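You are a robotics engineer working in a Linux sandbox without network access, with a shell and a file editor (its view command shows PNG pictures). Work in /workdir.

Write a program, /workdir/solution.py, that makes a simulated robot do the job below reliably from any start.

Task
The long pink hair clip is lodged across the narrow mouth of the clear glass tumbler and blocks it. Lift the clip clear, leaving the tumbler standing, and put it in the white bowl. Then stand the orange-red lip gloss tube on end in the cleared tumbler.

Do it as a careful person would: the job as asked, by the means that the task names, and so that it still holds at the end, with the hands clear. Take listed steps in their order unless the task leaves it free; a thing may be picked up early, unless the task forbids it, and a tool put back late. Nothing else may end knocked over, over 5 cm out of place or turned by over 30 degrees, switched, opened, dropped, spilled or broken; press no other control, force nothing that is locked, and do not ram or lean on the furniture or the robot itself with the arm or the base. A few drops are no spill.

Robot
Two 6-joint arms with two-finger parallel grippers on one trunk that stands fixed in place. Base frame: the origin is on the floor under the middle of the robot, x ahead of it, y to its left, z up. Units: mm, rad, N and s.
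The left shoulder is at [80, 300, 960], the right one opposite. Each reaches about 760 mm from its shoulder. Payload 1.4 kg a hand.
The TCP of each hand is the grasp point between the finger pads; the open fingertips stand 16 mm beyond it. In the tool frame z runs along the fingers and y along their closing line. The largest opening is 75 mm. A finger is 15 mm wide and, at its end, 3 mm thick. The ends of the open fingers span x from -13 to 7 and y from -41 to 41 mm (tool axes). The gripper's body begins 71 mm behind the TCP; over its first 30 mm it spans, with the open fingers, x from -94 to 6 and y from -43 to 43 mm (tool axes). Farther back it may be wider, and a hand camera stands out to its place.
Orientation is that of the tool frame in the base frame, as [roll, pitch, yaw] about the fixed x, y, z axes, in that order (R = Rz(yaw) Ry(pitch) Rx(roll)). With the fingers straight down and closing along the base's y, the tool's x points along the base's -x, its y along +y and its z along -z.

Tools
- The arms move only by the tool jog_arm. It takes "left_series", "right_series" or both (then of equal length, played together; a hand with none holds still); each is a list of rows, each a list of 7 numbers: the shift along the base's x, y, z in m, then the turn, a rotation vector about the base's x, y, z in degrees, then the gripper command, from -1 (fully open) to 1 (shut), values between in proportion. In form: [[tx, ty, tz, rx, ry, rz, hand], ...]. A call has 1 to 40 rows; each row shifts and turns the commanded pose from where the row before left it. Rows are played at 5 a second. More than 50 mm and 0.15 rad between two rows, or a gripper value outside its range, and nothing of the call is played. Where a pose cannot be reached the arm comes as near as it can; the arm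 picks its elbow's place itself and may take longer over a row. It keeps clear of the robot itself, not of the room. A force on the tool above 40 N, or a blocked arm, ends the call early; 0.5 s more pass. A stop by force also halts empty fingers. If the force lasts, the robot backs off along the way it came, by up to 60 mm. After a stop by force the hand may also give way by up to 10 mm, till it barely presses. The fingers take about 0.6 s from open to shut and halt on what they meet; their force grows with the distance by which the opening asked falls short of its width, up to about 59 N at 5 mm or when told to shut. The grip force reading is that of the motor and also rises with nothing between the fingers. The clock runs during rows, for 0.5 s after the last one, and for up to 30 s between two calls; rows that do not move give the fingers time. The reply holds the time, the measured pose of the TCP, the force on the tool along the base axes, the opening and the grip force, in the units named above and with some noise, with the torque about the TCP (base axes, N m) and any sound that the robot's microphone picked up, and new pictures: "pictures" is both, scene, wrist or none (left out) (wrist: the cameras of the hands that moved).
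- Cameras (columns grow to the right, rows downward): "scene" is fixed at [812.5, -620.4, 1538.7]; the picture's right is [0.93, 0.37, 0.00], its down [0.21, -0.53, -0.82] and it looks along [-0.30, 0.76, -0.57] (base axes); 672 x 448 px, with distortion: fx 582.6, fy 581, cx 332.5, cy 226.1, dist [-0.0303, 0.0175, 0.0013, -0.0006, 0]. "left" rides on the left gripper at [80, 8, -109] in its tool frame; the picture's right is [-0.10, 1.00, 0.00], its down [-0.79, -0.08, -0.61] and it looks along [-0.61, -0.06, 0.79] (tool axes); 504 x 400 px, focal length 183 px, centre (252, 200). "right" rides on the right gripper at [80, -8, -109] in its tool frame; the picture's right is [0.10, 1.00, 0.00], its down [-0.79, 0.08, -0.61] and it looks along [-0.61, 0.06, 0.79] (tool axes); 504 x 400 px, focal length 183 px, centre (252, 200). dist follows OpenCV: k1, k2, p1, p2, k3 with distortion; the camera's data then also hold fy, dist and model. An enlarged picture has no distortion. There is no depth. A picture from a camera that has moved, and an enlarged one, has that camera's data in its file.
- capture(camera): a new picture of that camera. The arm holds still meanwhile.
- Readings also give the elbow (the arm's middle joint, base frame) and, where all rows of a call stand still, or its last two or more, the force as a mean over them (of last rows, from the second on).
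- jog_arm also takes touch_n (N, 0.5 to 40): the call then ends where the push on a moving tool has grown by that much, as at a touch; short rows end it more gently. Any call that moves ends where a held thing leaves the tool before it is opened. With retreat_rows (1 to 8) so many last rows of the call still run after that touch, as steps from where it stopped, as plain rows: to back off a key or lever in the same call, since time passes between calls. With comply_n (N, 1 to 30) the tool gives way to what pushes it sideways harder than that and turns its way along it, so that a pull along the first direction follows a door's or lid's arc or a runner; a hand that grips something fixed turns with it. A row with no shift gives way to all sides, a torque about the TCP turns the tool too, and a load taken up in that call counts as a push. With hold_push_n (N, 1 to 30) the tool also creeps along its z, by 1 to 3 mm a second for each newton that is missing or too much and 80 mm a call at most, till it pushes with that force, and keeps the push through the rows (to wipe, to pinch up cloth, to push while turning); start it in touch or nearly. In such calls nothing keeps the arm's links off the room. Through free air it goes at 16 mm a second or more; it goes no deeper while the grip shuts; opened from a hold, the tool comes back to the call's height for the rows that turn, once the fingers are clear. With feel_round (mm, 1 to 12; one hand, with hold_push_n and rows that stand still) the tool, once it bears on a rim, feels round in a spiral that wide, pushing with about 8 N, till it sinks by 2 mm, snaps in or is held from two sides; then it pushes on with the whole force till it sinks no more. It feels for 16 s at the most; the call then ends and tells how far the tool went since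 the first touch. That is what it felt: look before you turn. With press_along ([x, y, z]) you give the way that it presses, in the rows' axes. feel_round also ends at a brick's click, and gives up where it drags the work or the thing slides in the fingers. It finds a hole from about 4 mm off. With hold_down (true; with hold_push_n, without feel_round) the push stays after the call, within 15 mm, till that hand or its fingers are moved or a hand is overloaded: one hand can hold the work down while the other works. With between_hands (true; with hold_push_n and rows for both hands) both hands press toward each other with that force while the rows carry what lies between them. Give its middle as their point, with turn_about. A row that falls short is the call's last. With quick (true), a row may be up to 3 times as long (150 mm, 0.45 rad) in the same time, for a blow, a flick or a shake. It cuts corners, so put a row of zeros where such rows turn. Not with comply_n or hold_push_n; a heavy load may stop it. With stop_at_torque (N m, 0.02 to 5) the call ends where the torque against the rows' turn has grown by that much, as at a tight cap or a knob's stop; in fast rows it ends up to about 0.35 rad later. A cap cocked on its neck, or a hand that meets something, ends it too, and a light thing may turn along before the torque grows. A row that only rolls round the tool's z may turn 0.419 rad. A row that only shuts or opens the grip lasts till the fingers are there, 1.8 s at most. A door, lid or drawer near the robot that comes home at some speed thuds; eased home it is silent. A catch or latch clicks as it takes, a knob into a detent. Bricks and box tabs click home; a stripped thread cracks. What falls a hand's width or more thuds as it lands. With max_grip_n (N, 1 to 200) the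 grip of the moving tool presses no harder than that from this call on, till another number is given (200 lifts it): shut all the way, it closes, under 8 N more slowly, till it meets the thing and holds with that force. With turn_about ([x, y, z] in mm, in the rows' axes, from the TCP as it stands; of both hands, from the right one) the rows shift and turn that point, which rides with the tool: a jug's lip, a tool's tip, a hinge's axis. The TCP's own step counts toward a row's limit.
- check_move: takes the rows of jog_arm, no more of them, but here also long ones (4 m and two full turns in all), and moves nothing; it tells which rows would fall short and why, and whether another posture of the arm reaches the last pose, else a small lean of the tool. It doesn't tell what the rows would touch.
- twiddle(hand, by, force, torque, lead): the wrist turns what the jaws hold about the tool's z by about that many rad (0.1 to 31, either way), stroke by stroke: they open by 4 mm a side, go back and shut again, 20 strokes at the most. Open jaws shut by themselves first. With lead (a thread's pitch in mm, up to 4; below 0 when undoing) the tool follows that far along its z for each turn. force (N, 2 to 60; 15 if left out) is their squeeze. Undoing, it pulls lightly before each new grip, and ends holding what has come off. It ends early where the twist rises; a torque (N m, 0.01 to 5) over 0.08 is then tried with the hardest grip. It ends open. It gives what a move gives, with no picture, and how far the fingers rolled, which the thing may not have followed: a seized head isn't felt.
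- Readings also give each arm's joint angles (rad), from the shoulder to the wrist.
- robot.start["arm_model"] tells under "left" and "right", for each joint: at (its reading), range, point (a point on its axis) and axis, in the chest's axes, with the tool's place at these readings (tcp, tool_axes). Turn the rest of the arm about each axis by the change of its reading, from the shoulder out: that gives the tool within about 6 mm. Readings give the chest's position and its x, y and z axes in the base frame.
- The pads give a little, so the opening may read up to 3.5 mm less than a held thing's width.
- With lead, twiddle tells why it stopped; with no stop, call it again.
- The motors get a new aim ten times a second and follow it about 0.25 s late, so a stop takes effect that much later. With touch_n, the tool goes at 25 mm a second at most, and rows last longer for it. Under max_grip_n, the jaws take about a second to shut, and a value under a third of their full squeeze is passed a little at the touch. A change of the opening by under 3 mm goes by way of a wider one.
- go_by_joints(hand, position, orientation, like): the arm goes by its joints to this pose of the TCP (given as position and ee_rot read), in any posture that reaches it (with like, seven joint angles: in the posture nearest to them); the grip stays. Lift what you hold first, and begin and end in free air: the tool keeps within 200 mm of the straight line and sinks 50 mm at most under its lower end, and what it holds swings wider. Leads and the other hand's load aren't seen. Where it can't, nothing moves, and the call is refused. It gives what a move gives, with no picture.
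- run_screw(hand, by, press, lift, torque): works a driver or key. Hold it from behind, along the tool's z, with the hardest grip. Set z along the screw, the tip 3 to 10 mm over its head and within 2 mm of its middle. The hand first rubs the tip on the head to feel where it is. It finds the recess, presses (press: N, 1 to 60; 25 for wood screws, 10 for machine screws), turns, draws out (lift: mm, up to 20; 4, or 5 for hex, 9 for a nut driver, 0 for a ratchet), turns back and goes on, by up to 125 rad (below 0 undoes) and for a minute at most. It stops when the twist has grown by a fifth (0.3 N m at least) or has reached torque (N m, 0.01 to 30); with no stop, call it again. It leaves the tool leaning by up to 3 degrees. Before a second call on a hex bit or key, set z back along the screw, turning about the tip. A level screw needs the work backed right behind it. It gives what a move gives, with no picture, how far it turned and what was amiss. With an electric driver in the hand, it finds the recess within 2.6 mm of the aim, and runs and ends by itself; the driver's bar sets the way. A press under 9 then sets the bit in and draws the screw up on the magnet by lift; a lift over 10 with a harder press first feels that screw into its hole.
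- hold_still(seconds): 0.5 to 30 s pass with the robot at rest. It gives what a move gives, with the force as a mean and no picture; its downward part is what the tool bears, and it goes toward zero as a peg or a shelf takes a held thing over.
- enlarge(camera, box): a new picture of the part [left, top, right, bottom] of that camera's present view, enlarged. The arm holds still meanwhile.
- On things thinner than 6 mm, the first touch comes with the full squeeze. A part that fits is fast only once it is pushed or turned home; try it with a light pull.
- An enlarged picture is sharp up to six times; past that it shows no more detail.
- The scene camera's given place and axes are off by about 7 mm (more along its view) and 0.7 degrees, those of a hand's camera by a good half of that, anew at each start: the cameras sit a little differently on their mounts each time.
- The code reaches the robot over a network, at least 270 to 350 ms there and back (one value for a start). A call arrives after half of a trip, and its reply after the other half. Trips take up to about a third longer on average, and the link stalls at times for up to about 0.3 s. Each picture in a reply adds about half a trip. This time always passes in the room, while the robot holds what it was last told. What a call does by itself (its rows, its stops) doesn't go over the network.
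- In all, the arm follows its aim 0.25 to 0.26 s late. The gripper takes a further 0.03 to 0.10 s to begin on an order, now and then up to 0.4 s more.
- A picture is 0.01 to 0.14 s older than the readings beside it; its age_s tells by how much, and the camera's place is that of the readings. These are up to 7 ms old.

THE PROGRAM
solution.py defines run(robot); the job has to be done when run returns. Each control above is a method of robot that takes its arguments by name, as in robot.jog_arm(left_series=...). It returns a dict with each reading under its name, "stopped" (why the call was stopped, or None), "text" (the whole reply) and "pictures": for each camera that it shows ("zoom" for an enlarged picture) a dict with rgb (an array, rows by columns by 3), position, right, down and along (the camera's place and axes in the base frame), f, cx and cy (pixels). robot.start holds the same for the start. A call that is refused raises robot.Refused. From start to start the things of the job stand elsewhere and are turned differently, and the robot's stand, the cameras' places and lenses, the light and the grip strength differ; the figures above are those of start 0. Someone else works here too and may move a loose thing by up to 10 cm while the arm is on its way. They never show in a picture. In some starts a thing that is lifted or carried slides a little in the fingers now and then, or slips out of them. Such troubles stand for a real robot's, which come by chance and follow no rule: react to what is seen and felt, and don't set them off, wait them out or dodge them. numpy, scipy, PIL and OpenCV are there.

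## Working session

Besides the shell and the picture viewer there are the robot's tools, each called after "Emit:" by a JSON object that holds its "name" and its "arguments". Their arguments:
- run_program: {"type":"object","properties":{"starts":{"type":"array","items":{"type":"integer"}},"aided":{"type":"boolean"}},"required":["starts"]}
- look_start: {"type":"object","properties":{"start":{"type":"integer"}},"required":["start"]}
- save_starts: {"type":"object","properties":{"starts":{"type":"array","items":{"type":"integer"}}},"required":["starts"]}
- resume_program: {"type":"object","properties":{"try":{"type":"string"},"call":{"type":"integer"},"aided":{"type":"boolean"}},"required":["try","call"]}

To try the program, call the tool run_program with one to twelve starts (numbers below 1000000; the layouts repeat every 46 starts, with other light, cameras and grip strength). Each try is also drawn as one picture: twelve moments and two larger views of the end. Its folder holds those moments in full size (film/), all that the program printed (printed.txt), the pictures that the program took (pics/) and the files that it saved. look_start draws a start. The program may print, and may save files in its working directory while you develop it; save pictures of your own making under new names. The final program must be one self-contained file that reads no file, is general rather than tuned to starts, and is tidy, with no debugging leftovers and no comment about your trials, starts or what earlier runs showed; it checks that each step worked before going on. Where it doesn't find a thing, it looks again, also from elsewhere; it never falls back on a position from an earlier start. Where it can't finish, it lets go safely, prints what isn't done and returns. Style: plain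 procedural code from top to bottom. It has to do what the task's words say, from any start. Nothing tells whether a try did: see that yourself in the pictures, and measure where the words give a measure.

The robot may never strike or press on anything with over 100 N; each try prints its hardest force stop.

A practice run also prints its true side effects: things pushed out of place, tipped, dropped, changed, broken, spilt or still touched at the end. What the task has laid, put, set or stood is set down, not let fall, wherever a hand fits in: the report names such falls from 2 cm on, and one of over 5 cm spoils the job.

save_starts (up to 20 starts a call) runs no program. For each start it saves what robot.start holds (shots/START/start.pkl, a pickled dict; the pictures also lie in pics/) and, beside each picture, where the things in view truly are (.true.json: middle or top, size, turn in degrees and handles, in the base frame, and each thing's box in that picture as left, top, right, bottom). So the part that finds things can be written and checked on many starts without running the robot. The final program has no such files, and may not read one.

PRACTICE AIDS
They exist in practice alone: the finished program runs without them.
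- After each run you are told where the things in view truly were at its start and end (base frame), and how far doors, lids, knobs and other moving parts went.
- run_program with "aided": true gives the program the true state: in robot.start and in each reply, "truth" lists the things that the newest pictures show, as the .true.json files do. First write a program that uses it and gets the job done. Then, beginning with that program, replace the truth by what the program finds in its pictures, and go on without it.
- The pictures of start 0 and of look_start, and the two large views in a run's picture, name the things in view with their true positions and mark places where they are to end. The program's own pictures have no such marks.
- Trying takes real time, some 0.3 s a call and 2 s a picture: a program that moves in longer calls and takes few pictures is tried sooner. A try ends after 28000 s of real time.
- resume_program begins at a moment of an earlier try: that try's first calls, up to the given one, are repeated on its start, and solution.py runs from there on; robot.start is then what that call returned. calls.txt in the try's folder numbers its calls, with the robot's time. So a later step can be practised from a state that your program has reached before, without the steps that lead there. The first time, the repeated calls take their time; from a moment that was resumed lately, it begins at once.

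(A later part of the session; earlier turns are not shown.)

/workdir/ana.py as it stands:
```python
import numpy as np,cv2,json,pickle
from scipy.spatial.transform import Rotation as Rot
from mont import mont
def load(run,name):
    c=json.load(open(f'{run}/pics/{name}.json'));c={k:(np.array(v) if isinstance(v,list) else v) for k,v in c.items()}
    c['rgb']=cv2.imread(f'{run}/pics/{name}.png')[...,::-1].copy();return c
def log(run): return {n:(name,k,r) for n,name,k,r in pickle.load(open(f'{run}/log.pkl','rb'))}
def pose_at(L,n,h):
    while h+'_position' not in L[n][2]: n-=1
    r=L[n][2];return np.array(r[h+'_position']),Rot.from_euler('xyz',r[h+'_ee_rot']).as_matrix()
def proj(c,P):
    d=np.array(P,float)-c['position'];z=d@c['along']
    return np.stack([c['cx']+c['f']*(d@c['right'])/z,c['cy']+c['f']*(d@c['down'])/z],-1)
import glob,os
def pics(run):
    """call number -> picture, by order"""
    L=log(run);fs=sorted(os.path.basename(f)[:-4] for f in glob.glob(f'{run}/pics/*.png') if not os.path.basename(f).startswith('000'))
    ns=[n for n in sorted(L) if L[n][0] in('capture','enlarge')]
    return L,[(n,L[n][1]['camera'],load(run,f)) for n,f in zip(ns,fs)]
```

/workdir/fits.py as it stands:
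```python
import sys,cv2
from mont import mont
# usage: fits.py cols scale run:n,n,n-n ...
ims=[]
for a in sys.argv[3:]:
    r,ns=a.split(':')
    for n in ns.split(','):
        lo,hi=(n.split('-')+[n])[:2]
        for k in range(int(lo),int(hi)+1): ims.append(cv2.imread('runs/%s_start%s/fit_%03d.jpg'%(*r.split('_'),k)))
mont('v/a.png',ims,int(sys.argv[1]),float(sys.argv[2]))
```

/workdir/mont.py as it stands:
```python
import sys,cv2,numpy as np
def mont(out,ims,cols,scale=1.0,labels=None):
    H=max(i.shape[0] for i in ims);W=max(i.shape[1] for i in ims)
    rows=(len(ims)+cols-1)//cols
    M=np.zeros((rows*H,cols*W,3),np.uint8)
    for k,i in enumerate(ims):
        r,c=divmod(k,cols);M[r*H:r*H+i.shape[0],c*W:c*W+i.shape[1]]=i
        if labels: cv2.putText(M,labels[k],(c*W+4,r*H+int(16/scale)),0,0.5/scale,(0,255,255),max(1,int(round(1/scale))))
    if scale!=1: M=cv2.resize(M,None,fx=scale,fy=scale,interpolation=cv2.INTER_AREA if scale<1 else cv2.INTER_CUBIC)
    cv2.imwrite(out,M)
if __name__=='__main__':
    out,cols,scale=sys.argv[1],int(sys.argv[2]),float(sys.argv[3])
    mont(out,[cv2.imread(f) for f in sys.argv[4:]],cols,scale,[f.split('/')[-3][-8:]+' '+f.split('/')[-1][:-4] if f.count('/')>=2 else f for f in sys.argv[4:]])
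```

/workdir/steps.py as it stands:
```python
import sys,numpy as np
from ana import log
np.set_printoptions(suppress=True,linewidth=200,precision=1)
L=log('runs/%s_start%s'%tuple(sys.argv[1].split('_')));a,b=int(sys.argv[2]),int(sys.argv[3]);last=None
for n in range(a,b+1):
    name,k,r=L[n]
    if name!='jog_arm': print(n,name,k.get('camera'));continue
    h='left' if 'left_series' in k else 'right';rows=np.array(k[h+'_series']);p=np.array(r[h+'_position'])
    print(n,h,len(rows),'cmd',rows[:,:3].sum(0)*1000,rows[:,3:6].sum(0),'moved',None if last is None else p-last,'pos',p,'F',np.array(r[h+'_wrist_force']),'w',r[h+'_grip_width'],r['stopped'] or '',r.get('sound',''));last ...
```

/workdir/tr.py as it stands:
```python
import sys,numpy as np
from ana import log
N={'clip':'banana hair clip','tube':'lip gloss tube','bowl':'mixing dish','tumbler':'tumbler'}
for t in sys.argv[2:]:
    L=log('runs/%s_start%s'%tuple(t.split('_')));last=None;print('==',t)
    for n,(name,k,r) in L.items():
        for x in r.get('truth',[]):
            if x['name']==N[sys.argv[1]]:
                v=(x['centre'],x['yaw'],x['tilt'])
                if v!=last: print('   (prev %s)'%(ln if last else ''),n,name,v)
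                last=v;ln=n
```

Emit:
{"name": "run_program", "arguments": {"starts": [11,14,17,18,19,20,21,28], "aided": true}}

```text
start 11: the program ran to its end; ended at 225 s after 142 calls; force stops 0; side effects: none; picture: runs/014_start11/film.png
truly, at the start (base frame, mm): banana hair clip middle [610.0, 226.0, 922.0], turned 166.0 degrees; mixing dish middle [698.0, 42.0, 843.0], turned -79.0 degrees; lip gloss tube middle [690.0, -120.0, 850.0], turned -180.0 degrees; tumbler middle [611.0, 231.0, 866.0], turned 166.0 degrees; banana hair clip clasp middle [606.0, 230.0, 932.0], turned to -0.0 degrees (shut 0.0, open 100.0); fitness watch middle [655.0, -275.0, 829.0], turned -120.0 degrees; charging puck middle [653.0, -278.0, 823.0], turned 180.0 degrees; end vanity drawer middle [653.0, 292.0, 687.0], slid to 0.0 (shut 0.0, open 330.0); shallow vanity drawer middle [654.0, -344.0, 687.0], slid to 0.0 (shut 0.0, open 330.0); lip gloss tube cap middle [690.0, -120.0, 890.0], turned -180.0 degrees; watch cord middle [741.0, -334.0, 877.0]; blush case lid middle [776.0, -335.0, 868.0], turned to -0.0 degrees (shut 0.0, open 110.0); blush case middle [776.0, -335.0, 853.0], turned -80.0 degrees; dark hair ribbon middle [237.0, 605.0, 1053.0], its own corners [[216.0, 589.0, 927.0], [251.0, 591.0, 925.0], [254.0, 632.0, 938.0], [221.0, 618.0, 935.0]], 12% lying open; balm tin lid middle [778.0, -334.0, 838.0], turned -120.0 degrees; balm tin middle [778.0, -334.0, 830.0], turned -120.0 degrees
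truly, at the end (base frame, mm): banana hair clip middle [706.0, 34.0, 856.0], turned 50.0 degrees; mixing dish middle [698.0, 42.0, 843.0], turned -79.0 degrees; lip gloss tube middle [610.0, 233.0, 862.0], turned 176.0 degrees; tumbler middle [611.0, 231.0, 866.0], turned 166.0 degrees; lip gloss tube cap middle [610.0, 233.0, 902.0], turned 176.0 degrees; dark hair ribbon middle [237.0, 605.0, 1053.0], its own corners [[216.0, 589.0, 927.0], [251.0, 591.0, 925.0], [254.0, 632.0, 938.0], [221.0, 618.0, 935.0]], 12% lying open; fitness watch middle [655.0, -275.0, 829.0], turned -120.0 degrees; charging puck middle [653.0, -278.0, 823.0], turned 180.0 degrees; cat figurine middle [372.0, 648.0, 1152.0], turned 0.0 degrees; tiger hair ribbon middle [168.0, 595.0, 1094.0], its own corners [[131.0, 596.0, 1012.0], [193.0, 586.0, 1006.0], [196.0, 587.0, 1022.0], [140.0, 626.0, 1020.0]], 13% lying open; black hair ribbon middle [253.0, 489.0, 1326.0], its own corners [[217.0, 493.0, 1215.0], [260.0, 487.0, 1208.0], [283.0, 495.0, 1233.0], [235.0, 487.0, 1226.0]], 7% lying open; pillar candle middle [322.0, 656.0, 1171.0], turned -180.0 degrees; sheep figurine middle [515.0, 649.0, 1137.0], turned 0.0 degrees; pillar candle middle [274.0, 657.0, 1171.0], turned 180.0 degrees; toadstool figurine middle [438.0, 671.0, 1167.0], turned 0.0 degrees; watch cord middle [741.0, -334.0, 877.0]
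truly, parts that move: banana hair clip clasp turns from 0 (shut) to 100 (open) degrees: -0 at the start, -0 to -0 on the way, -0 at the end; end vanity drawer slides from 0 (shut) to 330 (open) mm: 0 at the start, 0 to 0 on the way, 0 at the end; shallow vanity drawer slides from 0 (shut) to 330 (open) mm: 0 at the start, 0 to 0 on the way, 0 at the end; blush case lid turns from 0 (shut) to 110 (open) degrees: -0 at the start, -0 to -0 on the way, -0 at the end
The clip has slipped out of the fingers.
The hair clip lies in the bowl and the lip gloss tube stands in the tumbler.

start 14: the program ran to its end; ended at 230 s after 136 calls; force stops 0; side effects: none; picture: runs/014_start14/film.png
truly, at the start (base frame, mm): banana hair clip middle [564.0, 292.0, 922.0], turned -154.0 degrees; mixing dish middle [583.0, 142.0, 843.0], turned 45.0 degrees; lip gloss tube middle [690.0, -120.0, 850.0], turned -180.0 degrees; tumbler middle [562.0, 296.0, 866.0], turned -154.0 degrees; banana hair clip clasp middle [559.0, 292.0, 932.0], turned to -0.0 degrees (shut 0.0, open 100.0); fitness watch middle [655.0, -275.0, 829.0], turned -120.0 degrees; charging puck middle [653.0, -278.0, 823.0], turned 180.0 degrees; end vanity drawer middle [653.0, 292.0, 687.0], slid to 0.0 (shut 0.0, open 330.0); shallow vanity drawer middle [654.0, -344.0, 687.0], slid to 0.0 (shut 0.0, open 330.0); lip gloss tube cap middle [690.0, -120.0, 890.0], turned -180.0 degrees; watch cord middle [741.0, -334.0, 877.0]; blush case middle [776.0, -335.0, 853.0], turned -80.0 degrees; dark hair ribbon middle [237.0, 605.0, 1053.0], its own corners [[216.0, 589.0, 927.0], [251.0, 591.0, 925.0], [254.0, 632.0, 938.0], [221.0, 618.0, 935.0]], 12% lying open; balm tin lid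 middle [778.0, -334.0, 838.0], turned -120.0 degrees; balm tin middle [778.0, -334.0, 830.0], turned -120.0 degrees; tiger hair ribbon middle [168.0, 595.0, 1094.0], its own corners [[131.0, 596.0, 1012.0], [193.0, 586.0, 1006.0], [196.0, 587.0, 1022.0], [140.0, 626.0, 1020.0]], 13% lying open
truly, at the end (base frame, mm): banana hair clip middle [595.0, 141.0, 856.0], turned -151.0 degrees; mixing dish middle [588.0, 150.0, 843.0], turned 37.0 degrees; lip gloss tube middle [572.0, 305.0, 862.0], turned 179.0 degrees; tumbler middle [567.0, 306.0, 866.0], turned -143.0 degrees; lip gloss tube cap middle [572.0, 305.0, 902.0], turned 179.0 degrees; banana hair clip clasp middle [588.0, 145.0, 863.0], turned to -0.0 degrees (shut 0.0, open 100.0); dark hair ribbon middle [237.0, 605.0, 1053.0], its own corners [[216.0, 589.0, 927.0], [251.0, 591.0, 925.0], [254.0, 632.0, 938.0], [221.0, 618.0, 935.0]], 12% lying open; fitness watch middle [655.0, -275.0, 829.0], turned -120.0 degrees; cat figurine middle [372.0, 648.0, 1152.0], turned 0.0 degrees; tiger hair ribbon middle [168.0, 595.0, 1094.0], its own corners [[131.0, 596.0, 1012.0], [193.0, 586.0, 1006.0], [196.0, 587.0, 1022.0], [140.0, 626.0, 1020.0]], 13% lying open; sheep figurine middle [515.0, 649.0, 1137.0], turned 0.0 degrees; pillar candle middle [322.0, 656.0, 1171.0], turned -180.0 degrees; black hair ribbon middle [253.0, 489.0, 1326.0], its own corners [[217.0, 493.0, 1215.0], [260.0, 487.0, 1208.0], [283.0, 495.0, 1233.0], [235.0, 487.0, 1226.0]], 7% lying open; toadstool figurine middle [438.0, 671.0, 1167.0], turned 0.0 degrees; watch cord middle [741.0, -334.0, 877.0]; pillar candle middle [274.0, 657.0, 1171.0], turned 180.0 degrees
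truly, parts that move: banana hair clip clasp turns from 0 (shut) to 100 (open) degrees: -0 at the start, -0 to -0 on the way, -0 at the end; end vanity drawer slides from 0 (shut) to 330 (open) mm: 0 at the start, 0 to 0 on the way, 0 at the end; shallow vanity drawer slides from 0 (shut) to 330 (open) mm: 0 at the start, 0 to 0 on the way, 0 at the end; blush case lid turns from 0 (shut) to 110 (open) degrees: -0 at the start, -0 to -0 on the way, -0 at the end
The clip has slipped out of the fingers.
The hair clip lies in the bowl and the lip gloss tube stands in the tumbler.

start 17: the program ran to its end; ended at 109 s after 62 calls; force stops 0; side effects: hair clip was dropped, not set down; banana hair clip was let fall 9 cm into its place; picture: runs/014_start17/film.png
truly, at the start (base frame, mm): banana hair clip middle [515.0, 206.0, 922.0], turned -121.0 degrees; mixing dish middle [732.0, 204.0, 843.0], turned -16.0 degrees; lip gloss tube middle [690.0, -20.0, 850.0], turned -180.0 degrees; tumbler middle [511.0, 209.0, 866.0], turned -121.0 degrees; banana hair clip clasp middle [511.0, 204.0, 932.0], turned to -0.0 degrees (shut 0.0, open 100.0); fitness watch middle [655.0, -175.0, 829.0], turned -120.0 degrees; charging puck middle [653.0, -178.0, 823.0], turned 180.0 degrees; shallow vanity drawer middle [654.0, -244.0, 687.0], slid to 0.0 (shut 0.0, open 330.0); end vanity drawer middle [653.0, 392.0, 687.0], slid to 0.0 (shut 0.0, open 330.0); watch cord middle [741.0, -234.0, 877.0]; soap bar middle [745.0, -376.0, 834.0], turned -72.0 degrees; blush case lid middle [776.0, -235.0, 868.0], turned to -0.0 degrees (shut 0.0, open 110.0); blush case middle [776.0, -235.0, 853.0], turned -80.0 degrees; balm tin lid middle [778.0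, -234.0, 838.0], turned -120.0 degrees; balm tin middle [778.0, -234.0, 830.0], turned -120.0 degrees; lip gloss tube cap middle [690.0, -20.0, 890.0], turned -180.0 degrees
truly, at the end (base frame, mm): banana hair clip middle [555.0, 71.0, 831.0], turned -134.0 degrees; mixing dish middle [732.0, 204.0, 843.0], turned -16.0 degrees; lip gloss tube middle [690.0, -20.0, 850.0], turned -180.0 degrees; tumbler middle [509.0, 207.0, 866.0], turned -117.0 degrees; fitness watch middle [655.0, -175.0, 829.0], turned -120.0 degrees; banana hair clip clasp middle [564.0, 75.0, 825.0], turned to -0.0 degrees (shut 0.0, open 100.0); dark hair ribbon middle [237.0, 705.0, 1053.0], its own corners [[216.0, 689.0, 927.0], [251.0, 691.0, 925.0], [254.0, 732.0, 938.0], [221.0, 718.0, 935.0]], 12% lying open; watch cord middle [741.0, -234.0, 877.0]; black hair ribbon middle [253.0, 589.0, 1326.0], its own corners [[217.0, 593.0, 1215.0], [260.0, 587.0, 1208.0], [283.0, 595.0, 1233.0], [235.0, 587.0, 1226.0]], 7% lying open; soap bar middle [745.0, -376.0, 834.0], turned -72.0 degrees; tiger hair ribbon middle [168.0, 695.0, 1094.0], its own corners [[131.0, 696.0, 1012.0], [193.0, 686.0, 1006.0], [196.0, 687.0, 1022.0], [140.0, 726.0, 1020.0]], 13% lying open; floral hair ribbon middle [181.0, 587.0, 1316.0], its own corners [[139.0, 593.0, 1187.0], [203.0, 574.0, 1179.0], [224.0, 595.0, 1225.0], [153.0, 584.0, 1215.0]], 7% lying open; cat figurine middle [372.0, 748.0, 1152.0], turned 0.0 degrees; blush case lid middle [776.0, -235.0, 868.0], turned to -0.0 degrees (shut 0.0, open 110.0); end vanity drawer middle [653.0, 392.0, 687.0], slid to 0.0 (shut 0.0, open 330.0); shallow vanity drawer middle [654.0, -244.0, 687.0], slid to 0.0 (shut 0.0, open 330.0)
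truly, parts that move: banana hair clip clasp turns from 0 (shut) to 100 (open) degrees: -0 at the start, -0 to -0 on the way, -0 at the end; shallow vanity drawer slides from 0 (shut) to 330 (open) mm: 0 at the start, 0 to 0 on the way, 0 at the end; end vanity drawer slides from 0 (shut) to 330 (open) mm: 0 at the start, 0 to 0 on the way, 0 at the end; blush case lid turns from 0 (shut) to 110 (open) degrees: -0 at the start, -0 to -0 on the way, -0 at the end
The clip has slipped out of the fingers.
Stopping: neither hand can take the clip and reach the bowl with it.
Not done: the hair clip is not in the bowl.
Not done: the lip gloss tube does not stand in the tumbler.

start 18: the program ran to its end; ended at 158 s after 104 calls; force stops 0; side effects: none; picture: runs/014_start18/film.png
truly, at the start (base frame, mm): banana hair clip middle [625.0, 250.0, 922.0], turned 156.0 degrees; mixing dish middle [706.0, 61.0, 843.0], turned -33.0 degrees; lip gloss tube middle [690.0, -70.0, 850.0], turned -180.0 degrees; tumbler middle [627.0, 255.0, 866.0], turned 156.0 degrees; banana hair clip clasp middle [622.0, 255.0, 932.0], turned to -0.0 degrees (shut 0.0, open 100.0); fitness watch middle [655.0, -225.0, 829.0], turned -120.0 degrees; charging puck middle [653.0, -228.0, 823.0], turned 180.0 degrees; end vanity drawer middle [653.0, 342.0, 687.0], slid to 0.0 (shut 0.0, open 330.0); shallow vanity drawer middle [654.0, -294.0, 687.0], slid to 0.0 (shut 0.0, open 330.0); watch cord middle [741.0, -284.0, 877.0]; lip gloss tube cap middle [690.0, -70.0, 890.0], turned -180.0 degrees; blush case lid middle [776.0, -285.0, 868.0], turned to -0.0 degrees (shut 0.0, open 110.0); blush case middle [776.0, -285.0, 853.0], turned -80.0 degrees;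 balm tin lid middle [778.0, -284.0, 838.0], turned -120.0 degrees; balm tin middle [778.0, -284.0, 830.0], turned -120.0 degrees; dark hair ribbon middle [237.0, 655.0, 1053.0], its own corners [[216.0, 639.0, 927.0], [251.0, 641.0, 925.0], [254.0, 682.0, 938.0], [221.0, 668.0, 935.0]], 12% lying open
truly, at the end (base frame, mm): banana hair clip middle [720.0, 59.0, 856.0], turned 92.0 degrees; mixing dish middle [706.0, 61.0, 843.0], turned -34.0 degrees; lip gloss tube middle [672.0, -63.0, 834.0], turned -151.0 degrees; tumbler middle [627.0, 255.0, 866.0], turned 156.0 degrees; fitness watch middle [655.0, -225.0, 829.0], turned -120.0 degrees; charging puck middle [653.0, -228.0, 823.0], turned 180.0 degrees; dark hair ribbon middle [237.0, 655.0, 1053.0], its own corners [[216.0, 639.0, 927.0], [251.0, 641.0, 925.0], [254.0, 682.0, 938.0], [221.0, 668.0, 935.0]], 12% lying open; cat figurine middle [372.0, 698.0, 1152.0], turned 0.0 degrees; watch cord middle [741.0, -284.0, 877.0]; pillar candle middle [322.0, 706.0, 1171.0], turned -180.0 degrees; sheep figurine middle [515.0, 699.0, 1137.0], turned 0.0 degrees; pillar candle middle [274.0, 707.0, 1171.0], turned 180.0 degrees; toadstool figurine middle [438.0, 721.0, 1167.0], turned 0.0 degrees; soap bar middle [745.0, -426.0, 834.0], turned -72.0 degrees; blush case lid middle [776.0, -285.0, 868.0], turned to -0.0 degrees (shut 0.0, open 110.0); end vanity drawer middle [653.0, 342.0, 687.0], slid to 0.0 (shut 0.0, open 330.0)
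truly, parts that move: banana hair clip clasp turns from 0 (shut) to 100 (open) degrees: -0 at the start, -0 to -0 on the way, -0 at the end; end vanity drawer slides from 0 (shut) to 330 (open) mm: 0 at the start, 0 to 0 on the way, 0 at the end; shallow vanity drawer slides from 0 (shut) to 330 (open) mm: 0 at the start, 0 to 0 on the way, 0 at the end; blush case lid turns from 0 (shut) to 110 (open) degrees: -0 at the start, -0 to -0 on the way, -0 at the end
The tube has slipped out of the fingers.
Stopping: neither hand can take the tube and reach the tumbler with it.
Not done: the lip gloss tube does not stand in the tumbler.

start 19: the program ran to its end; ended at 164 s after 112 calls; force stops 0; side effects: none; picture: runs/014_start19/film.png
truly, at the start (base frame, mm): banana hair clip middle [566.0, 180.0, 922.0], turned 96.0 degrees; mixing dish middle [722.0, 85.0, 843.0], turned 142.0 degrees; lip gloss tube middle [740.0, -70.0, 850.0], turned -180.0 degrees; tumbler middle [571.0, 181.0, 866.0], turned 96.0 degrees; banana hair clip clasp middle [568.0, 185.0, 932.0], turned to -0.0 degrees (shut 0.0, open 100.0); fitness watch middle [705.0, -225.0, 829.0], turned -120.0 degrees; charging puck middle [703.0, -228.0, 823.0], turned 180.0 degrees; shallow vanity drawer middle [704.0, -294.0, 687.0], slid to 0.0 (shut 0.0, open 330.0); end vanity drawer middle [703.0, 342.0, 687.0], slid to 0.0 (shut 0.0, open 330.0); watch cord middle [791.0, -284.0, 877.0]; dark hair ribbon middle [287.0, 655.0, 1053.0], its own corners [[266.0, 639.0, 927.0], [301.0, 641.0, 925.0], [304.0, 682.0, 938.0], [271.0, 668.0, 935.0]], 12% lying open; lip gloss tube cap middle [740.0, -70.0, 890.0], turned -180.0 degrees; soap bar middle [795.0, -426.0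, 834.0], turned -72.0 degrees; blush case lid middle [826.0, -285.0, 868.0], turned to -0.0 degrees (shut 0.0, open 110.0); blush case middle [826.0, -285.0, 853.0], turned -80.0 degrees; balm tin lid middle [828.0, -284.0, 838.0], turned -120.0 degrees
truly, at the end (base frame, mm): banana hair clip middle [734.0, 81.0, 856.0], turned 84.0 degrees; mixing dish middle [722.0, 86.0, 843.0], turned 146.0 degrees; lip gloss tube middle [574.0, 168.0, 862.0], turned -159.0 degrees; tumbler middle [574.0, 186.0, 866.0], turned 102.0 degrees; lip gloss tube cap middle [574.0, 168.0, 902.0], turned -159.0 degrees; tiger hair ribbon middle [218.0, 645.0, 1094.0], its own corners [[181.0, 646.0, 1012.0], [243.0, 636.0, 1006.0], [246.0, 637.0, 1022.0], [190.0, 676.0, 1020.0]], 13% lying open; fitness watch middle [705.0, -225.0, 829.0], turned -120.0 degrees; charging puck middle [703.0, -228.0, 823.0], turned 180.0 degrees; cat figurine middle [422.0, 698.0, 1152.0], turned 0.0 degrees; rose hair ribbon middle [153.0, 540.0, 1301.0], its own corners [[107.0, 545.0, 1154.0], [168.0, 534.0, 1144.0], [200.0, 558.0, 1205.0], [136.0, 537.0, 1188.0]], 7% lying open; pillar candle middle [372.0, 706.0, 1171.0], turned -180.0 degrees; pillar candle middle [324.0, 707.0, 1171.0], turned 180.0 degrees; washcloth middle [142.0, -642.0, 825.0], its own corners [[290.0, -585.0, 823.0], [10.0, -560.0, 823.0], [8.0, -566.0, 829.0], [287.0, -590.0, 829.0]], 53% lying open; toadstool figurine middle [488.0, 721.0, 1167.0], turned 0.0 degrees; watch cord middle [791.0, -284.0, 877.0]; sheep figurine middle [565.0, 699.0, 1137.0], turned 0.0 degrees
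truly, parts that move: banana hair clip clasp turns from 0 (shut) to 100 (open) degrees: -0 at the start, -0 to -0 on the way, -0 at the end; shallow vanity drawer slides from 0 (shut) to 330 (open) mm: 0 at the start, 0 to 0 on the way, 0 at the end; end vanity drawer slides from 0 (shut) to 330 (open) mm: 0 at the start, 0 to 0 on the way, 0 at the end; blush case lid turns from 0 (shut) to 110 (open) degrees: -0 at the start, -0 to -0 on the way, -0 at the end
The hair clip lies in the bowl and the lip gloss tube stands in the tumbler.

start 20: the program ran to its end; ended at 196 s after 139 calls; force stops 0; side effects: none; picture: runs/014_start20/film.png
truly, at the start (base frame, mm): banana hair clip middle [525.0, 247.0, 922.0], turned -47.0 degrees; mixing dish middle [687.0, 241.0, 843.0], turned -27.0 degrees; lip gloss tube middle [690.0, -20.0, 850.0], turned -180.0 degrees; tumbler middle [521.0, 244.0, 866.0], turned -47.0 degrees; banana hair clip clasp middle [526.0, 242.0, 932.0], turned to -0.0 degrees (shut 0.0, open 100.0); fitness watch middle [655.0, -175.0, 829.0], turned -120.0 degrees; charging puck middle [653.0, -178.0, 823.0], turned 180.0 degrees; shallow vanity drawer middle [654.0, -244.0, 687.0], slid to 0.0 (shut 0.0, open 330.0); end vanity drawer middle [653.0, 392.0, 687.0], slid to 0.0 (shut 0.0, open 330.0); watch cord middle [741.0, -234.0, 877.0]; soap bar middle [745.0, -376.0, 834.0], turned -72.0 degrees; blush case lid middle [776.0, -235.0, 868.0], turned to -0.0 degrees (shut 0.0, open 110.0); blush case middle [776.0, -235.0, 853.0], turned -80.0 degrees; balm tin lid middle [778.0, -234.0, 838.0], turned -120.0 degrees; balm tin middle [778.0, -234.0, 830.0], turned -120.0 degrees; lip gloss tube cap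 middle [690.0, -20.0, 890.0], turned -180.0 degrees
truly, at the end (base frame, mm): banana hair clip middle [703.0, 233.0, 858.0], turned -145.0 degrees; mixing dish middle [687.0, 242.0, 843.0], turned -27.0 degrees; tumbler middle [521.0, 244.0, 866.0], turned -47.0 degrees; lip gloss tube cap middle [518.0, 246.0, 902.0], turned -128.0 degrees; fitness watch middle [655.0, -175.0, 829.0], turned -120.0 degrees; charging puck middle [653.0, -178.0, 823.0], turned 180.0 degrees; banana hair clip clasp middle [694.0, 236.0, 864.0], turned to -0.0 degrees (shut 0.0, open 100.0); watch cord middle [741.0, -234.0, 877.0]; soap bar middle [745.0, -376.0, 834.0], turned -72.0 degrees; black hair ribbon middle [253.0, 589.0, 1326.0], its own corners [[217.0, 593.0, 1215.0], [260.0, 587.0, 1208.0], [283.0, 595.0, 1233.0], [235.0, 587.0, 1226.0]], 7% lying open; tiger hair ribbon middle [168.0, 695.0, 1094.0], its own corners [[131.0, 696.0, 1012.0], [193.0, 686.0, 1006.0], [196.0, 687.0, 1022.0], [140.0, 726.0, 1020.0]], 13% lying open; floral hair ribbon middle [181.0, 587.0, 1316.0], its own corners [[139.0, 593.0, 1187.0], [203.0, 574.0, 1179.0], [224.0, 595.0, 1225.0], [153.0, 584.0, 1215.0]], 7% lying open; blush case lid middle [776.0, -235.0, 868.0], turned to -0.0 degrees (shut 0.0, open 110.0); cat figurine middle [372.0, 748.0, 1152.0], turned 0.0 degrees; shallow vanity drawer middle [654.0, -244.0, 687.0], slid to 0.0 (shut 0.0, open 330.0); end vanity drawer middle [653.0, 392.0, 687.0], slid to 0.0 (shut 0.0, open 330.0)
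truly, parts that move: banana hair clip clasp turns from 0 (shut) to 100 (open) degrees: -0 at the start, -0 to -0 on the way, -0 at the end; shallow vanity drawer slides from 0 (shut) to 330 (open) mm: 0 at the start, 0 to 0 on the way, 0 at the end; end vanity drawer slides from 0 (shut) to 330 (open) mm: 0 at the start, 0 to 0 on the way, 0 at the end; blush case lid turns from 0 (shut) to 110 (open) degrees: -0 at the start, -0 to -0 on the way, -0 at the end
The tube has slipped out of the fingers.
The hair clip lies in the bowl and the lip gloss tube stands in the tumbler.

start 21: the program ran to its end; ended at 240 s after 147 calls; force stops 0; side effects: banana hair clip was let fall 3 cm into its place; picture: runs/014_start21/film.png
truly, at the start (base frame, mm): banana hair clip middle [526.0, 270.0, 922.0], turned 77.0 degrees; mixing dish middle [616.0, 110.0, 843.0], turned 42.0 degrees; lip gloss tube middle [690.0, -70.0, 850.0], turned -180.0 degrees; tumbler middle [531.0, 269.0, 866.0], turned 77.0 degrees; banana hair clip clasp middle [530.0, 274.0, 932.0], turned to -0.0 degrees (shut 0.0, open 100.0); fitness watch middle [655.0, -225.0, 829.0], turned -120.0 degrees; charging puck middle [653.0, -228.0, 823.0], turned 180.0 degrees; shallow vanity drawer middle [654.0, -294.0, 687.0], slid to 0.0 (shut 0.0, open 330.0); end vanity drawer middle [653.0, 342.0, 687.0], slid to 0.0 (shut 0.0, open 330.0); watch cord middle [741.0, -284.0, 877.0]; lip gloss tube cap middle [690.0, -70.0, 890.0], turned -180.0 degrees; soap bar middle [745.0, -426.0, 834.0], turned -72.0 degrees; blush case lid middle [776.0, -285.0, 868.0], turned to -0.0 degrees (shut 0.0, open 110.0); blush case middle [776.0, -285.0, 853.0], turned -80.0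 degrees; balm tin lid middle [778.0, -284.0, 838.0], turned -120.0 degrees; balm tin middle [778.0, -284.0, 830.0], turned -120.0 degrees
truly, at the end (base frame, mm): banana hair clip middle [499.0, 290.0, 923.0], turned -109.0 degrees; mixing dish middle [616.0, 110.0, 843.0], turned 42.0 degrees; lip gloss tube middle [690.0, -70.0, 850.0], turned -180.0 degrees; tumbler middle [510.0, 298.0, 866.0], turned 75.0 degrees; banana hair clip clasp middle [503.0, 299.0, 916.0], turned to -0.0 degrees (shut 0.0, open 100.0); fitness watch middle [655.0, -225.0, 829.0], turned -120.0 degrees; charging puck middle [653.0, -228.0, 823.0], turned 180.0 degrees; dark hair ribbon middle [237.0, 655.0, 1053.0], its own corners [[216.0, 639.0, 927.0], [251.0, 641.0, 925.0], [254.0, 682.0, 938.0], [221.0, 668.0, 935.0]], 12% lying open; tiger hair ribbon middle [168.0, 645.0, 1094.0], its own corners [[131.0, 646.0, 1012.0], [193.0, 636.0, 1006.0], [196.0, 637.0, 1022.0], [140.0, 676.0, 1020.0]], 13% lying open; watch cord middle [741.0, -284.0, 877.0]; black hair ribbon middle [253.0, 539.0, 1326.0], its own corners [[217.0, 543.0, 1215.0], [260.0, 537.0, 1208.0], [283.0, 545.0, 1233.0], [235.0, 537.0, 1226.0]], 7% lying open; cat figurine middle [372.0, 698.0, 1152.0], turned 0.0 degrees; floral hair ribbon middle [181.0, 537.0, 1316.0], its own corners [[139.0, 543.0, 1187.0], [203.0, 524.0, 1179.0], [224.0, 545.0, 1225.0], [153.0, 534.0, 1215.0]], 7% lying open; pillar candle middle [322.0, 706.0, 1171.0], turned -180.0 degrees; lip gloss tube cap middle [690.0, -70.0, 890.0], turned -180.0 degrees; sheep figurine middle [515.0, 699.0, 1137.0], turned 0.0 degrees
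truly, parts that move: banana hair clip clasp turns from 0 (shut) to 100 (open) degrees: -0 at the start, -0 to -0 on the way, -0 at the end; shallow vanity drawer slides from 0 (shut) to 330 (open) mm: 0 at the start, 0 to 0 on the way, 0 at the end; end vanity drawer slides from 0 (shut) to 330 (open) mm: 0 at the start, 0 to 0 on the way, 0 at the end; blush case lid turns from 0 (shut) to 110 (open) degrees: -0 at the start, -0 to -0 on the way, -0 at the end
The clip has slipped out of the fingers.
Something keeps the fingers from getting round the clip.
Stopping: the clip would not go into the bowl.
Not done: the hair clip is not in the bowl.
Not done: the lip gloss tube does not stand in the tumbler.

start 28: the program ran to its end; ended at 143 s after 86 calls; force stops 0; side effects: hair clip on the floor; picture: runs/014_start28/film.png
truly, at the start (base frame, mm): banana hair clip middle [508.0, 96.0, 922.0], turned 99.0 degrees; mixing dish middle [654.0, 70.0, 843.0], turned -90.0 degrees; lip gloss tube middle [690.0, -70.0, 850.0], turned -180.0 degrees; tumbler middle [513.0, 97.0, 866.0], turned 99.0 degrees; banana hair clip clasp middle [510.0, 101.0, 932.0], turned to -0.0 degrees (shut 0.0, open 100.0); fitness watch middle [655.0, -225.0, 829.0], turned -120.0 degrees; charging puck middle [653.0, -228.0, 823.0], turned 180.0 degrees; shallow vanity drawer middle [654.0, -294.0, 687.0], slid to 0.0 (shut 0.0, open 330.0); end vanity drawer middle [653.0, 342.0, 687.0], slid to 0.0 (shut 0.0, open 330.0); watch cord middle [741.0, -284.0, 877.0]; lip gloss tube cap middle [690.0, -70.0, 890.0], turned -180.0 degrees; blush case lid middle [776.0, -285.0, 868.0], turned to -0.0 degrees (shut 0.0, open 110.0); blush case middle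 [776.0, -285.0, 853.0], turned -80.0 degrees; balm tin lid middle [778.0, -284.0, 838.0], turned -120.0 degrees; balm tin middle [778.0, -284.0, 830.0], turned -120.0 degrees; dark hair ribbon middle [237.0, 655.0, 1053.0], its own corners [[216.0, 639.0, 927.0], [251.0, 641.0, 925.0], [254.0, 682.0, 938.0], [221.0, 668.0, 935.0]], 12% lying open
truly, at the end (base frame, mm): banana hair clip middle [203.0, 261.0, 11.0], turned -67.0 degrees; mixing dish middle [654.0, 70.0, 843.0], turned -90.0 degrees; lip gloss tube middle [690.0, -70.0, 850.0], turned -180.0 degrees; tumbler middle [536.0, 99.0, 866.0], turned 94.0 degrees; fitness watch middle [655.0, -225.0, 829.0], turned -120.0 degrees; charging puck middle [653.0, -228.0, 823.0], turned 180.0 degrees; dark hair ribbon middle [237.0, 655.0, 1053.0], its own corners [[216.0, 639.0, 927.0], [251.0, 641.0, 925.0], [254.0, 682.0, 938.0], [221.0, 668.0, 935.0]], 12% lying open; tiger hair ribbon middle [168.0, 645.0, 1094.0], its own corners [[131.0, 646.0, 1012.0], [193.0, 636.0, 1006.0], [196.0, 637.0, 1022.0], [140.0, 676.0, 1020.0]], 13% lying open; cat figurine middle [372.0, 698.0, 1152.0], turned 0.0 degrees; black hair ribbon middle [253.0, 539.0, 1326.0], its own corners [[217.0, 543.0, 1215.0], [260.0, 537.0, 1208.0], [283.0, 545.0, 1233.0], [235.0, 537.0, 1226.0]], 7% lying open; watch cord middle [741.0, -284.0, 877.0]; floral hair ribbon middle [181.0, 537.0, 1316.0], its own corners [[139.0, 543.0, 1187.0], [203.0, 524.0, 1179.0], [224.0, 545.0, 1225.0], [153.0, 534.0, 1215.0]], 7% lying open; pillar candle middle [322.0, 706.0, 1171.0], turned -180.0 degrees; pillar candle middle [274.0, 707.0, 1171.0], turned 180.0 degrees; lip gloss tube cap middle [690.0, -70.0, 890.0], turned -180.0 degrees;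 sheep figurine middle [515.0, 699.0, 1137.0], turned 0.0 degrees
truly, parts that move: banana hair clip clasp turns from 0 (shut) to 100 (open) degrees: -0 at the start, -0 to -0 on the way, -0 at the end; shallow vanity drawer slides from 0 (shut) to 330 (open) mm: 0 at the start, 0 to 0 on the way, 0 at the end; end vanity drawer slides from 0 (shut) to 330 (open) mm: 0 at the start, 0 to 0 on the way, 0 at the end; blush case lid turns from 0 (shut) to 110 (open) degrees: -0 at the start, -0 to -0 on the way, -0 at the end
The clip has slipped out of the fingers.
Stopping: the clip is nowhere to be seen.
Not done: the hair clip is not in the bowl.
Not done: the lip gloss tube does not stand in the tumbler.
```

```bash
cd /workdir && for s in 17 18 28; do echo == $s; cut -c1-160 runs/014_start$s/debug.txt | grep -v "  down" | grep -v "poor fit" | grep -A16 DROPPED; done; echo == 21; cut -c1-160 runs/014_start21/debug.txt | grep -A45 DROPPED | grep -v bowl.0
```

```text
== 17
[40 64s] DROPPED C
[44 68s] released 22 at [507. 151. 970.] lean 9.9 err [-48.4  80.3 138.5] true tilt 94 foot 819.0 dyaw 15
[48 75s] fit 23 left bowl 0.98 at [730. 197. 842.] lean 0.0 err [-2.1 -6.6 -0.5] true tilt 0 foot 820.0
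[49 75s] pink share left 0.00 at [505. 150. 970.] lean 9.9 err [-49.7  79.  138.5] true tilt 94 foot 819.0 dyaw 15
[53 79s] fit 27 left clip 0.90 at [550.  66. 836.] lean 89.8 err [-5.3 -5.1  5.1] true tilt 94 foot 819.0 dyaw -105
[55 84s] fit 28 left clip 0.93 at [549.  63. 832.] lean 89.7 err [-5.9 -7.6  1.5] true tilt 94 foot 819.0 dyaw 145
[58 94s] fit 29 left bowl 0.98 at [729. 197. 843.] lean 0.0 err [-3.4 -7.4 -0.3] true tilt 0 foot 820.0
[60 97s] fit 30 left clip 0.93 at [550.  62. 833.] lean 90.0 err [-5.3 -8.5  1.6] true tilt 94 foot 819.0 dyaw 81
== 18
[76 109s] DROPPED D
[80 113s] released 31 at [669. -97. 923.] lean 22.1 err [ -3.5 -33.5  89.1] true tilt 90 foot 815.0
[88 121s] fit 35 scene tube 0.80 at [635.   6. 826.] lean 78.8 err [-37.4  69.4  -7.8] true tilt 90 foot 815.0
[90 125s] fit 36 left tube 0.90 at [640.   2. 833.] lean 89.5 err [-32.   65.3  -1.5] true tilt 90 foot 815.0
[92 129s] fit 37 left tumbler 0.95 at [629. 253. 865.] lean 0.0 err [ 1.6 -2.3 -0.9] true tilt 0 foot 820.0
[94 133s] fit 38 left tube 0.91 at [634.   1. 837.] lean 90.9 err [-38.4  63.6   2.5] true tilt 90 foot 815.0
[98 142s] mount right [  85.8   -7.8 -107.1] 0.82
[100 147s] fit 40 right tumbler 0.87 at [629. 254. 866.] lean 0.0 err [ 2.3 -0.6  0.1] true tilt 0 foot 820.0
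[102 151s] fit 41 right tube 0.95 at [638.   2. 829.] lean 88.6 err [-34.1  64.9  -5.1] true tilt 90 foot 815.0
== 28
[37 61s] DROPPED B
[41 64s] released 23 at [491. 102. 982.] lean 56.1 err [ 287.8 -158.6  971.1] true tilt 94 foot -1.0 dyaw 168
[45 74s] fit 24 left bowl 0.89 at [663.  66. 840.] lean 0.0 err [ 9.4 -4.3 -3.2] true tilt 0 foot 820.0
[46 74s] pink share left 0.00 at [493.  99. 982.] lean 56.1 err [ 289.7 -161.6  971.1] true tilt 94 foot -1.0 dyaw 168
== 21
[33 47s] DROPPED A
[37 50s] released 16 at [ 497.  272. 1014.] lean 0.4 err [-28.2  10.1  92.2] true tilt 0 foot 912.0 dyaw 3
[42 58s] pink share left 0.00 at [ 495.  272. 1014.] lean 0.4 err [-29.7  10.5  92.2] true tilt 0 foot 912.0 dyaw 3
[44 63s]    poor fit 18 clip 0.48
[46 63s] fit 19 left clip 0.92 at [524. 270. 923.] lean 0.0 err [-0.7  8.3  1.2] true tilt 0 foot 912.0 dyaw 2
[48 66s] fit 20 left clip 0.91 at [524. 269. 922.] lean 0.0 err [-0.6  6.7 -0.5] true tilt 0 foot 912.0 dyaw 1
[48 66s] PLAN clip left bowl 2.46 open 42 [ 0. -0.  4.] tilt 26 side -7 bend 65 | tilt 47 side 0 bend 55 [629. 114. 850.] [  0. -22.]
[52 74s] fit 22 left clip 0.91 at [524. 268. 922.] lean 0.0 err [-1.1  5.8  0.4] true tilt 0 foot 912.0 dyaw 0
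[53 74s] fit 23 left tumbler 0.65 at [529. 274. 867.] lean 0.0 err [-2.4  5.5  0.9] true tilt 0 foot 820.0
[53 74s] PLAN clip left bowl 3.33 open 41 [ 1. -0.  9.] tilt 38 side -30 bend 57 | tilt 47 side 0 bend 56 [627. 114. 850.] [  0. -22.]
[55 80s] fit 24 left clip 0.90 at [523. 266. 922.] lean 0.0 err [-2.3  4.  -0.3] true tilt 0 foot 912.0 dyaw -1
[58 84s]    poor fit 25 clip 0.47
[67 101s]    poor fit 26 clip 0.47
[69 101s]    poor fit 27 clip 0.54
[69 101s]    poor fit 28 clip 0.43
[69 101s]    poor fit 29 clip 0.24
[69 101s]    poor fit 30 clip 0.42
[69 101s]    poor fit 34 clip 0.39
[69 101s] fit 38 left clip 0.67 at [508. 298. 893.] lean 56.9 err [  9.5   8.  -29.7] true tilt 100 foot 909.0 dyaw 152
[69 101s] PLAN clip left bowl 9.16 open 60 [ 5. 21.  9.] tilt 59 side -5 bend 98 | tilt 36 side 0 bend 51 [629. 105. 856.] [  0. -31.]
[73 114s] fit 40 left clip 0.58 at [513. 298. 896.] lean 65.2 err [ 14.4   7.8 -27.4] true tilt 100 foot 909.0 dyaw 143
[74 114s] fit 41 left tumbler 0.47 at [511. 301. 863.] lean 0.0 err [ 0.9  3.2 -2.7] true tilt 0 foot 820.0
[75 114s] fit 42 left clip 0.68 at [511. 297. 896.] lean 71.8 err [ 12.4   7.1 -27. ] true tilt 100 foot 909.0 dyaw 136
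[75 114s] PLAN clip left bowl 10.86 open 51 [ -0. -11.  14.] tilt 50 side 1 bend 97 | tilt 36 side -23 bend 43 [634. 117. 865.] [-23. -40.]
[77 120s]    poor fit 43 clip 0.11
[79 124s] fit 44 left clip 0.71 at [511. 294. 896.] lean 77.1 err [ 11.6   3.7 -27.4] true tilt 100 foot 909.0 dyaw 133
[79 124s] PLAN clip left bowl 11.65 open 48 [  1. -11.  14.] tilt 46 side -8 bend 86 | tilt 29 side -23 bend 34 [630. 123. 865.] [-23. -40.]
[83 133s] fit 46 left clip 0.70 at [510. 296. 895.] lean 75.5 err [ 11.    6.3 -27.9] true tilt 100 foot 909.0 dyaw 130
[84 133s] fit 47 left tumbler 0.67 at [508. 301. 864.] lean 0.0 err [-1.8  3.  -1.5] true tilt 0 foot 820.0
[85 133s] fit 48 left clip 0.71 at [511. 296. 894.] lean 75.5 err [ 11.6   6.3 -29.5] true tilt 100 foot 909.0 dyaw 131
[85 133s] PLAN clip left bowl 12.80 open 58 [ -5. -22.  20.] tilt 38 side 9 bend 90 | tilt 47 side 42 bend 68 [596. 100. 858.] [-23. -40.]
[87 138s] fit 49 left clip 0.68 at [512. 296. 895.] lean 77.4 err [ 13.2   5.9 -27.9] true tilt 100 foot 909.0 dyaw 129
[89 140s]    poor fit 50 clip 0.30
[94 147s] fit 51 left clip 0.74 at [511. 297. 892.] lean 76.8 err [ 11.9   6.8 -30.8] true tilt 100 foot 909.0 dyaw 133
[94 147s] PLAN clip left bowl 13.36 open 49 [  1. -11.  10.] tilt 49 side -0 bend 85 | tilt 29 side -23 bend 34 [629. 123. 865.] [-23. -40.]
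[98 156s] fit 53 left clip 0.71 at [511. 297. 893.] lean 77.2 err [ 11.9   7.  -30.2] true tilt 100 foot 909.0 dyaw 131
[99 156s] fit 54 left tumbler 0.65 at [507. 302. 865.] lean 0.0 err [-3.   3.7 -1.1] true tilt 0 foot 820.0
[100 156s] fit 55 left clip 0.71 at [510. 297. 893.] lean 77.4 err [ 10.8   6.7 -29.7] true tilt 100 foot 909.0 dyaw 130
[100 156s] PLAN clip left bowl 12.93 open 58 [ -5. -22.  20.] tilt 40 side 8 bend 94 | tilt 47 side 42 bend 69 [594. 100. 858.] [-23. -40.]
[102 161s] fit 56 left clip 0.66 at [512. 295. 896.] lean 81.2 err [ 13.1   4.8 -27.1] true tilt 100 foot 909.0 dyaw 127
[105 165s]    poor fit 57 clip 0.16
```

```bash
cd /workdir && python3 tr.py tumbler 014_21; python3 tr.py clip 014_21; python3 steps.py 014_21 53 66; python3 fits.py 4 0.7 014_21:22,24,25,38 014_18:35,36,38,41
```

```text
== 014_21
   (prev ) 0 start ([531.0, 269.0, 866.0], 77.0, 0)
   (prev 24) 25 jog_arm ([531.0, 269.0, 866.0], 78.0, 0)
   (prev 56) 57 jog_arm ([531.0, 268.0, 867.0], 78.0, 2)
   (prev 58) 59 jog_arm ([531.0, 254.0, 873.0], 77.0, 17)
   (prev 59) 60 jog_arm ([531.0, 254.0, 874.0], 77.0, 17)
   (prev 60) 61 jog_arm ([531.0, 254.0, 874.0], 77.0, 18)
   (prev 61) 62 jog_arm ([532.0, 254.0, 874.0], 77.0, 17)
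   (prev 62) 63 jog_arm ([531.0, 255.0, 874.0], 78.0, 17)
   (prev 63) 64 jog_arm ([531.0, 257.0, 873.0], 78.0, 14)
   (prev 64) 65 jog_arm ([510.0, 296.0, 866.0], 72.0, 0)
   (prev 65) 66 jog_arm ([510.0, 298.0, 866.0], 75.0, 0)
== 014_21
   (prev ) 0 start ([526.0, 270.0, 922.0], 77.0, 0)
   (prev 24) 25 jog_arm ([526.0, 270.0, 922.0], 77.0, 2)
   (prev 25) 26 jog_arm ([524.0, 270.0, 948.0], 77.0, 2)
   (prev 26) 27 jog_arm ([525.0, 269.0, 954.0], 77.0, 2)
   (prev 29) 30 jog_arm ([525.0, 262.0, 922.0], 76.0, 0)
   (prev 56) 57 jog_arm ([530.0, 243.0, 922.0], 75.0, 2)
   (prev 58) 59 jog_arm ([529.0, 216.0, 920.0], 74.0, 17)
   (prev 59) 60 jog_arm ([530.0, 215.0, 920.0], 74.0, 17)
   (prev 60) 61 jog_arm ([530.0, 214.0, 919.0], 74.0, 17)
   (prev 61) 62 jog_arm ([532.0, 215.0, 920.0], 74.0, 17)
   (prev 62) 63 jog_arm ([531.0, 215.0, 919.0], 75.0, 17)
   (prev 63) 64 jog_arm ([531.0, 220.0, 920.0], 75.0, 14)
   (prev 64) 65 jog_arm ([499.0, 290.0, 923.0], -112.0, 100)
   (prev 65) 66 jog_arm ([499.0, 290.0, 923.0], -109.0, 100)
53 enlarge left
54 left 13 cmd [ -4.3  55.3 -11.7] [-28.3   9.9  -8.7] moved None pos [ 519.5  307.8 1000.5] F [2.4 0.2 2.1] w 40.9  
55 enlarge left
56 left 2 cmd [ 3.4 -2.6 -9.3] [-0.3  0.3 -1.6] moved [  4.1  -1.7 -11.6] pos [523.6 306.1 988.9] F [-1.5  0.  -1. ] w 40.9  
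57 left 5 cmd [  2.1 -32.1 -48.9] [ 0.1  0.2 -0.1] moved [  6.8 -30.4 -32.8] pos [530.4 275.7 956.1] F [5.  3.8 6.8] w 41.5  
58 enlarge left
59 left 6 cmd [ -4.1 -11.2 -31. ] [ 2.2  2.1 -0.6] moved [  0.  -31.   -4.7] pos [530.4 244.7 951.4] F [ 4.6  0.6 11.2] w 41.9  
60 left 6 cmd [ -4.3  19.7 -26.1] [5.3 2.2 1. ] moved [ 0.8  1.2 -2.1] pos [531.2 245.9 949.3] F [ 1.9 -1.7 15.5] w 41.8  
61 left 6 cmd [ -5.1  18.5 -24. ] [5.4 2.3 0.9] moved [ 0.7  0.4 -1.7] pos [531.9 246.3 947.6] F [-2.4 -2.6 19.2] w 42.4  
62 left 5 cmd [ -5.8  18.1 -22.3] [5.1 2.4 0.5] moved [ 2.   2.1 -1.8] pos [533.9 248.4 945.8] F [-3.5 -4.6 25.3] w 42.5  
63 left 1 cmd [0. 0. 8.] [-0. -0. -0.] moved [-1.   0.   0.8] pos [532.9 248.4 946.6] F [-4.1 -4.7 22.5] w 42.5  
64 left 1 cmd [0. 0. 8.] [0. 0. 0.] moved [0.1 5.6 1.9] pos [533.  254.  948.5] F [-2.8 -3.3 22.2] w 41.9  
65 left 7 cmd [-4.3 42.7 65.1] [-0. -0. -0.] moved [-29.1 101.2 -29.3] pos [503.9 355.2 919.2] F [-9.1 -4.9 -3.4] w 40.9  
66 left 18 cmd [ 16.4 -99.2  92.1] [ 13.  -19.2   6. ] moved [ 12.4 -91.   91.8] pos [ 516.3  264.2 1011. ] F [-6.5  0.9 -2.8] w 41.0  
```

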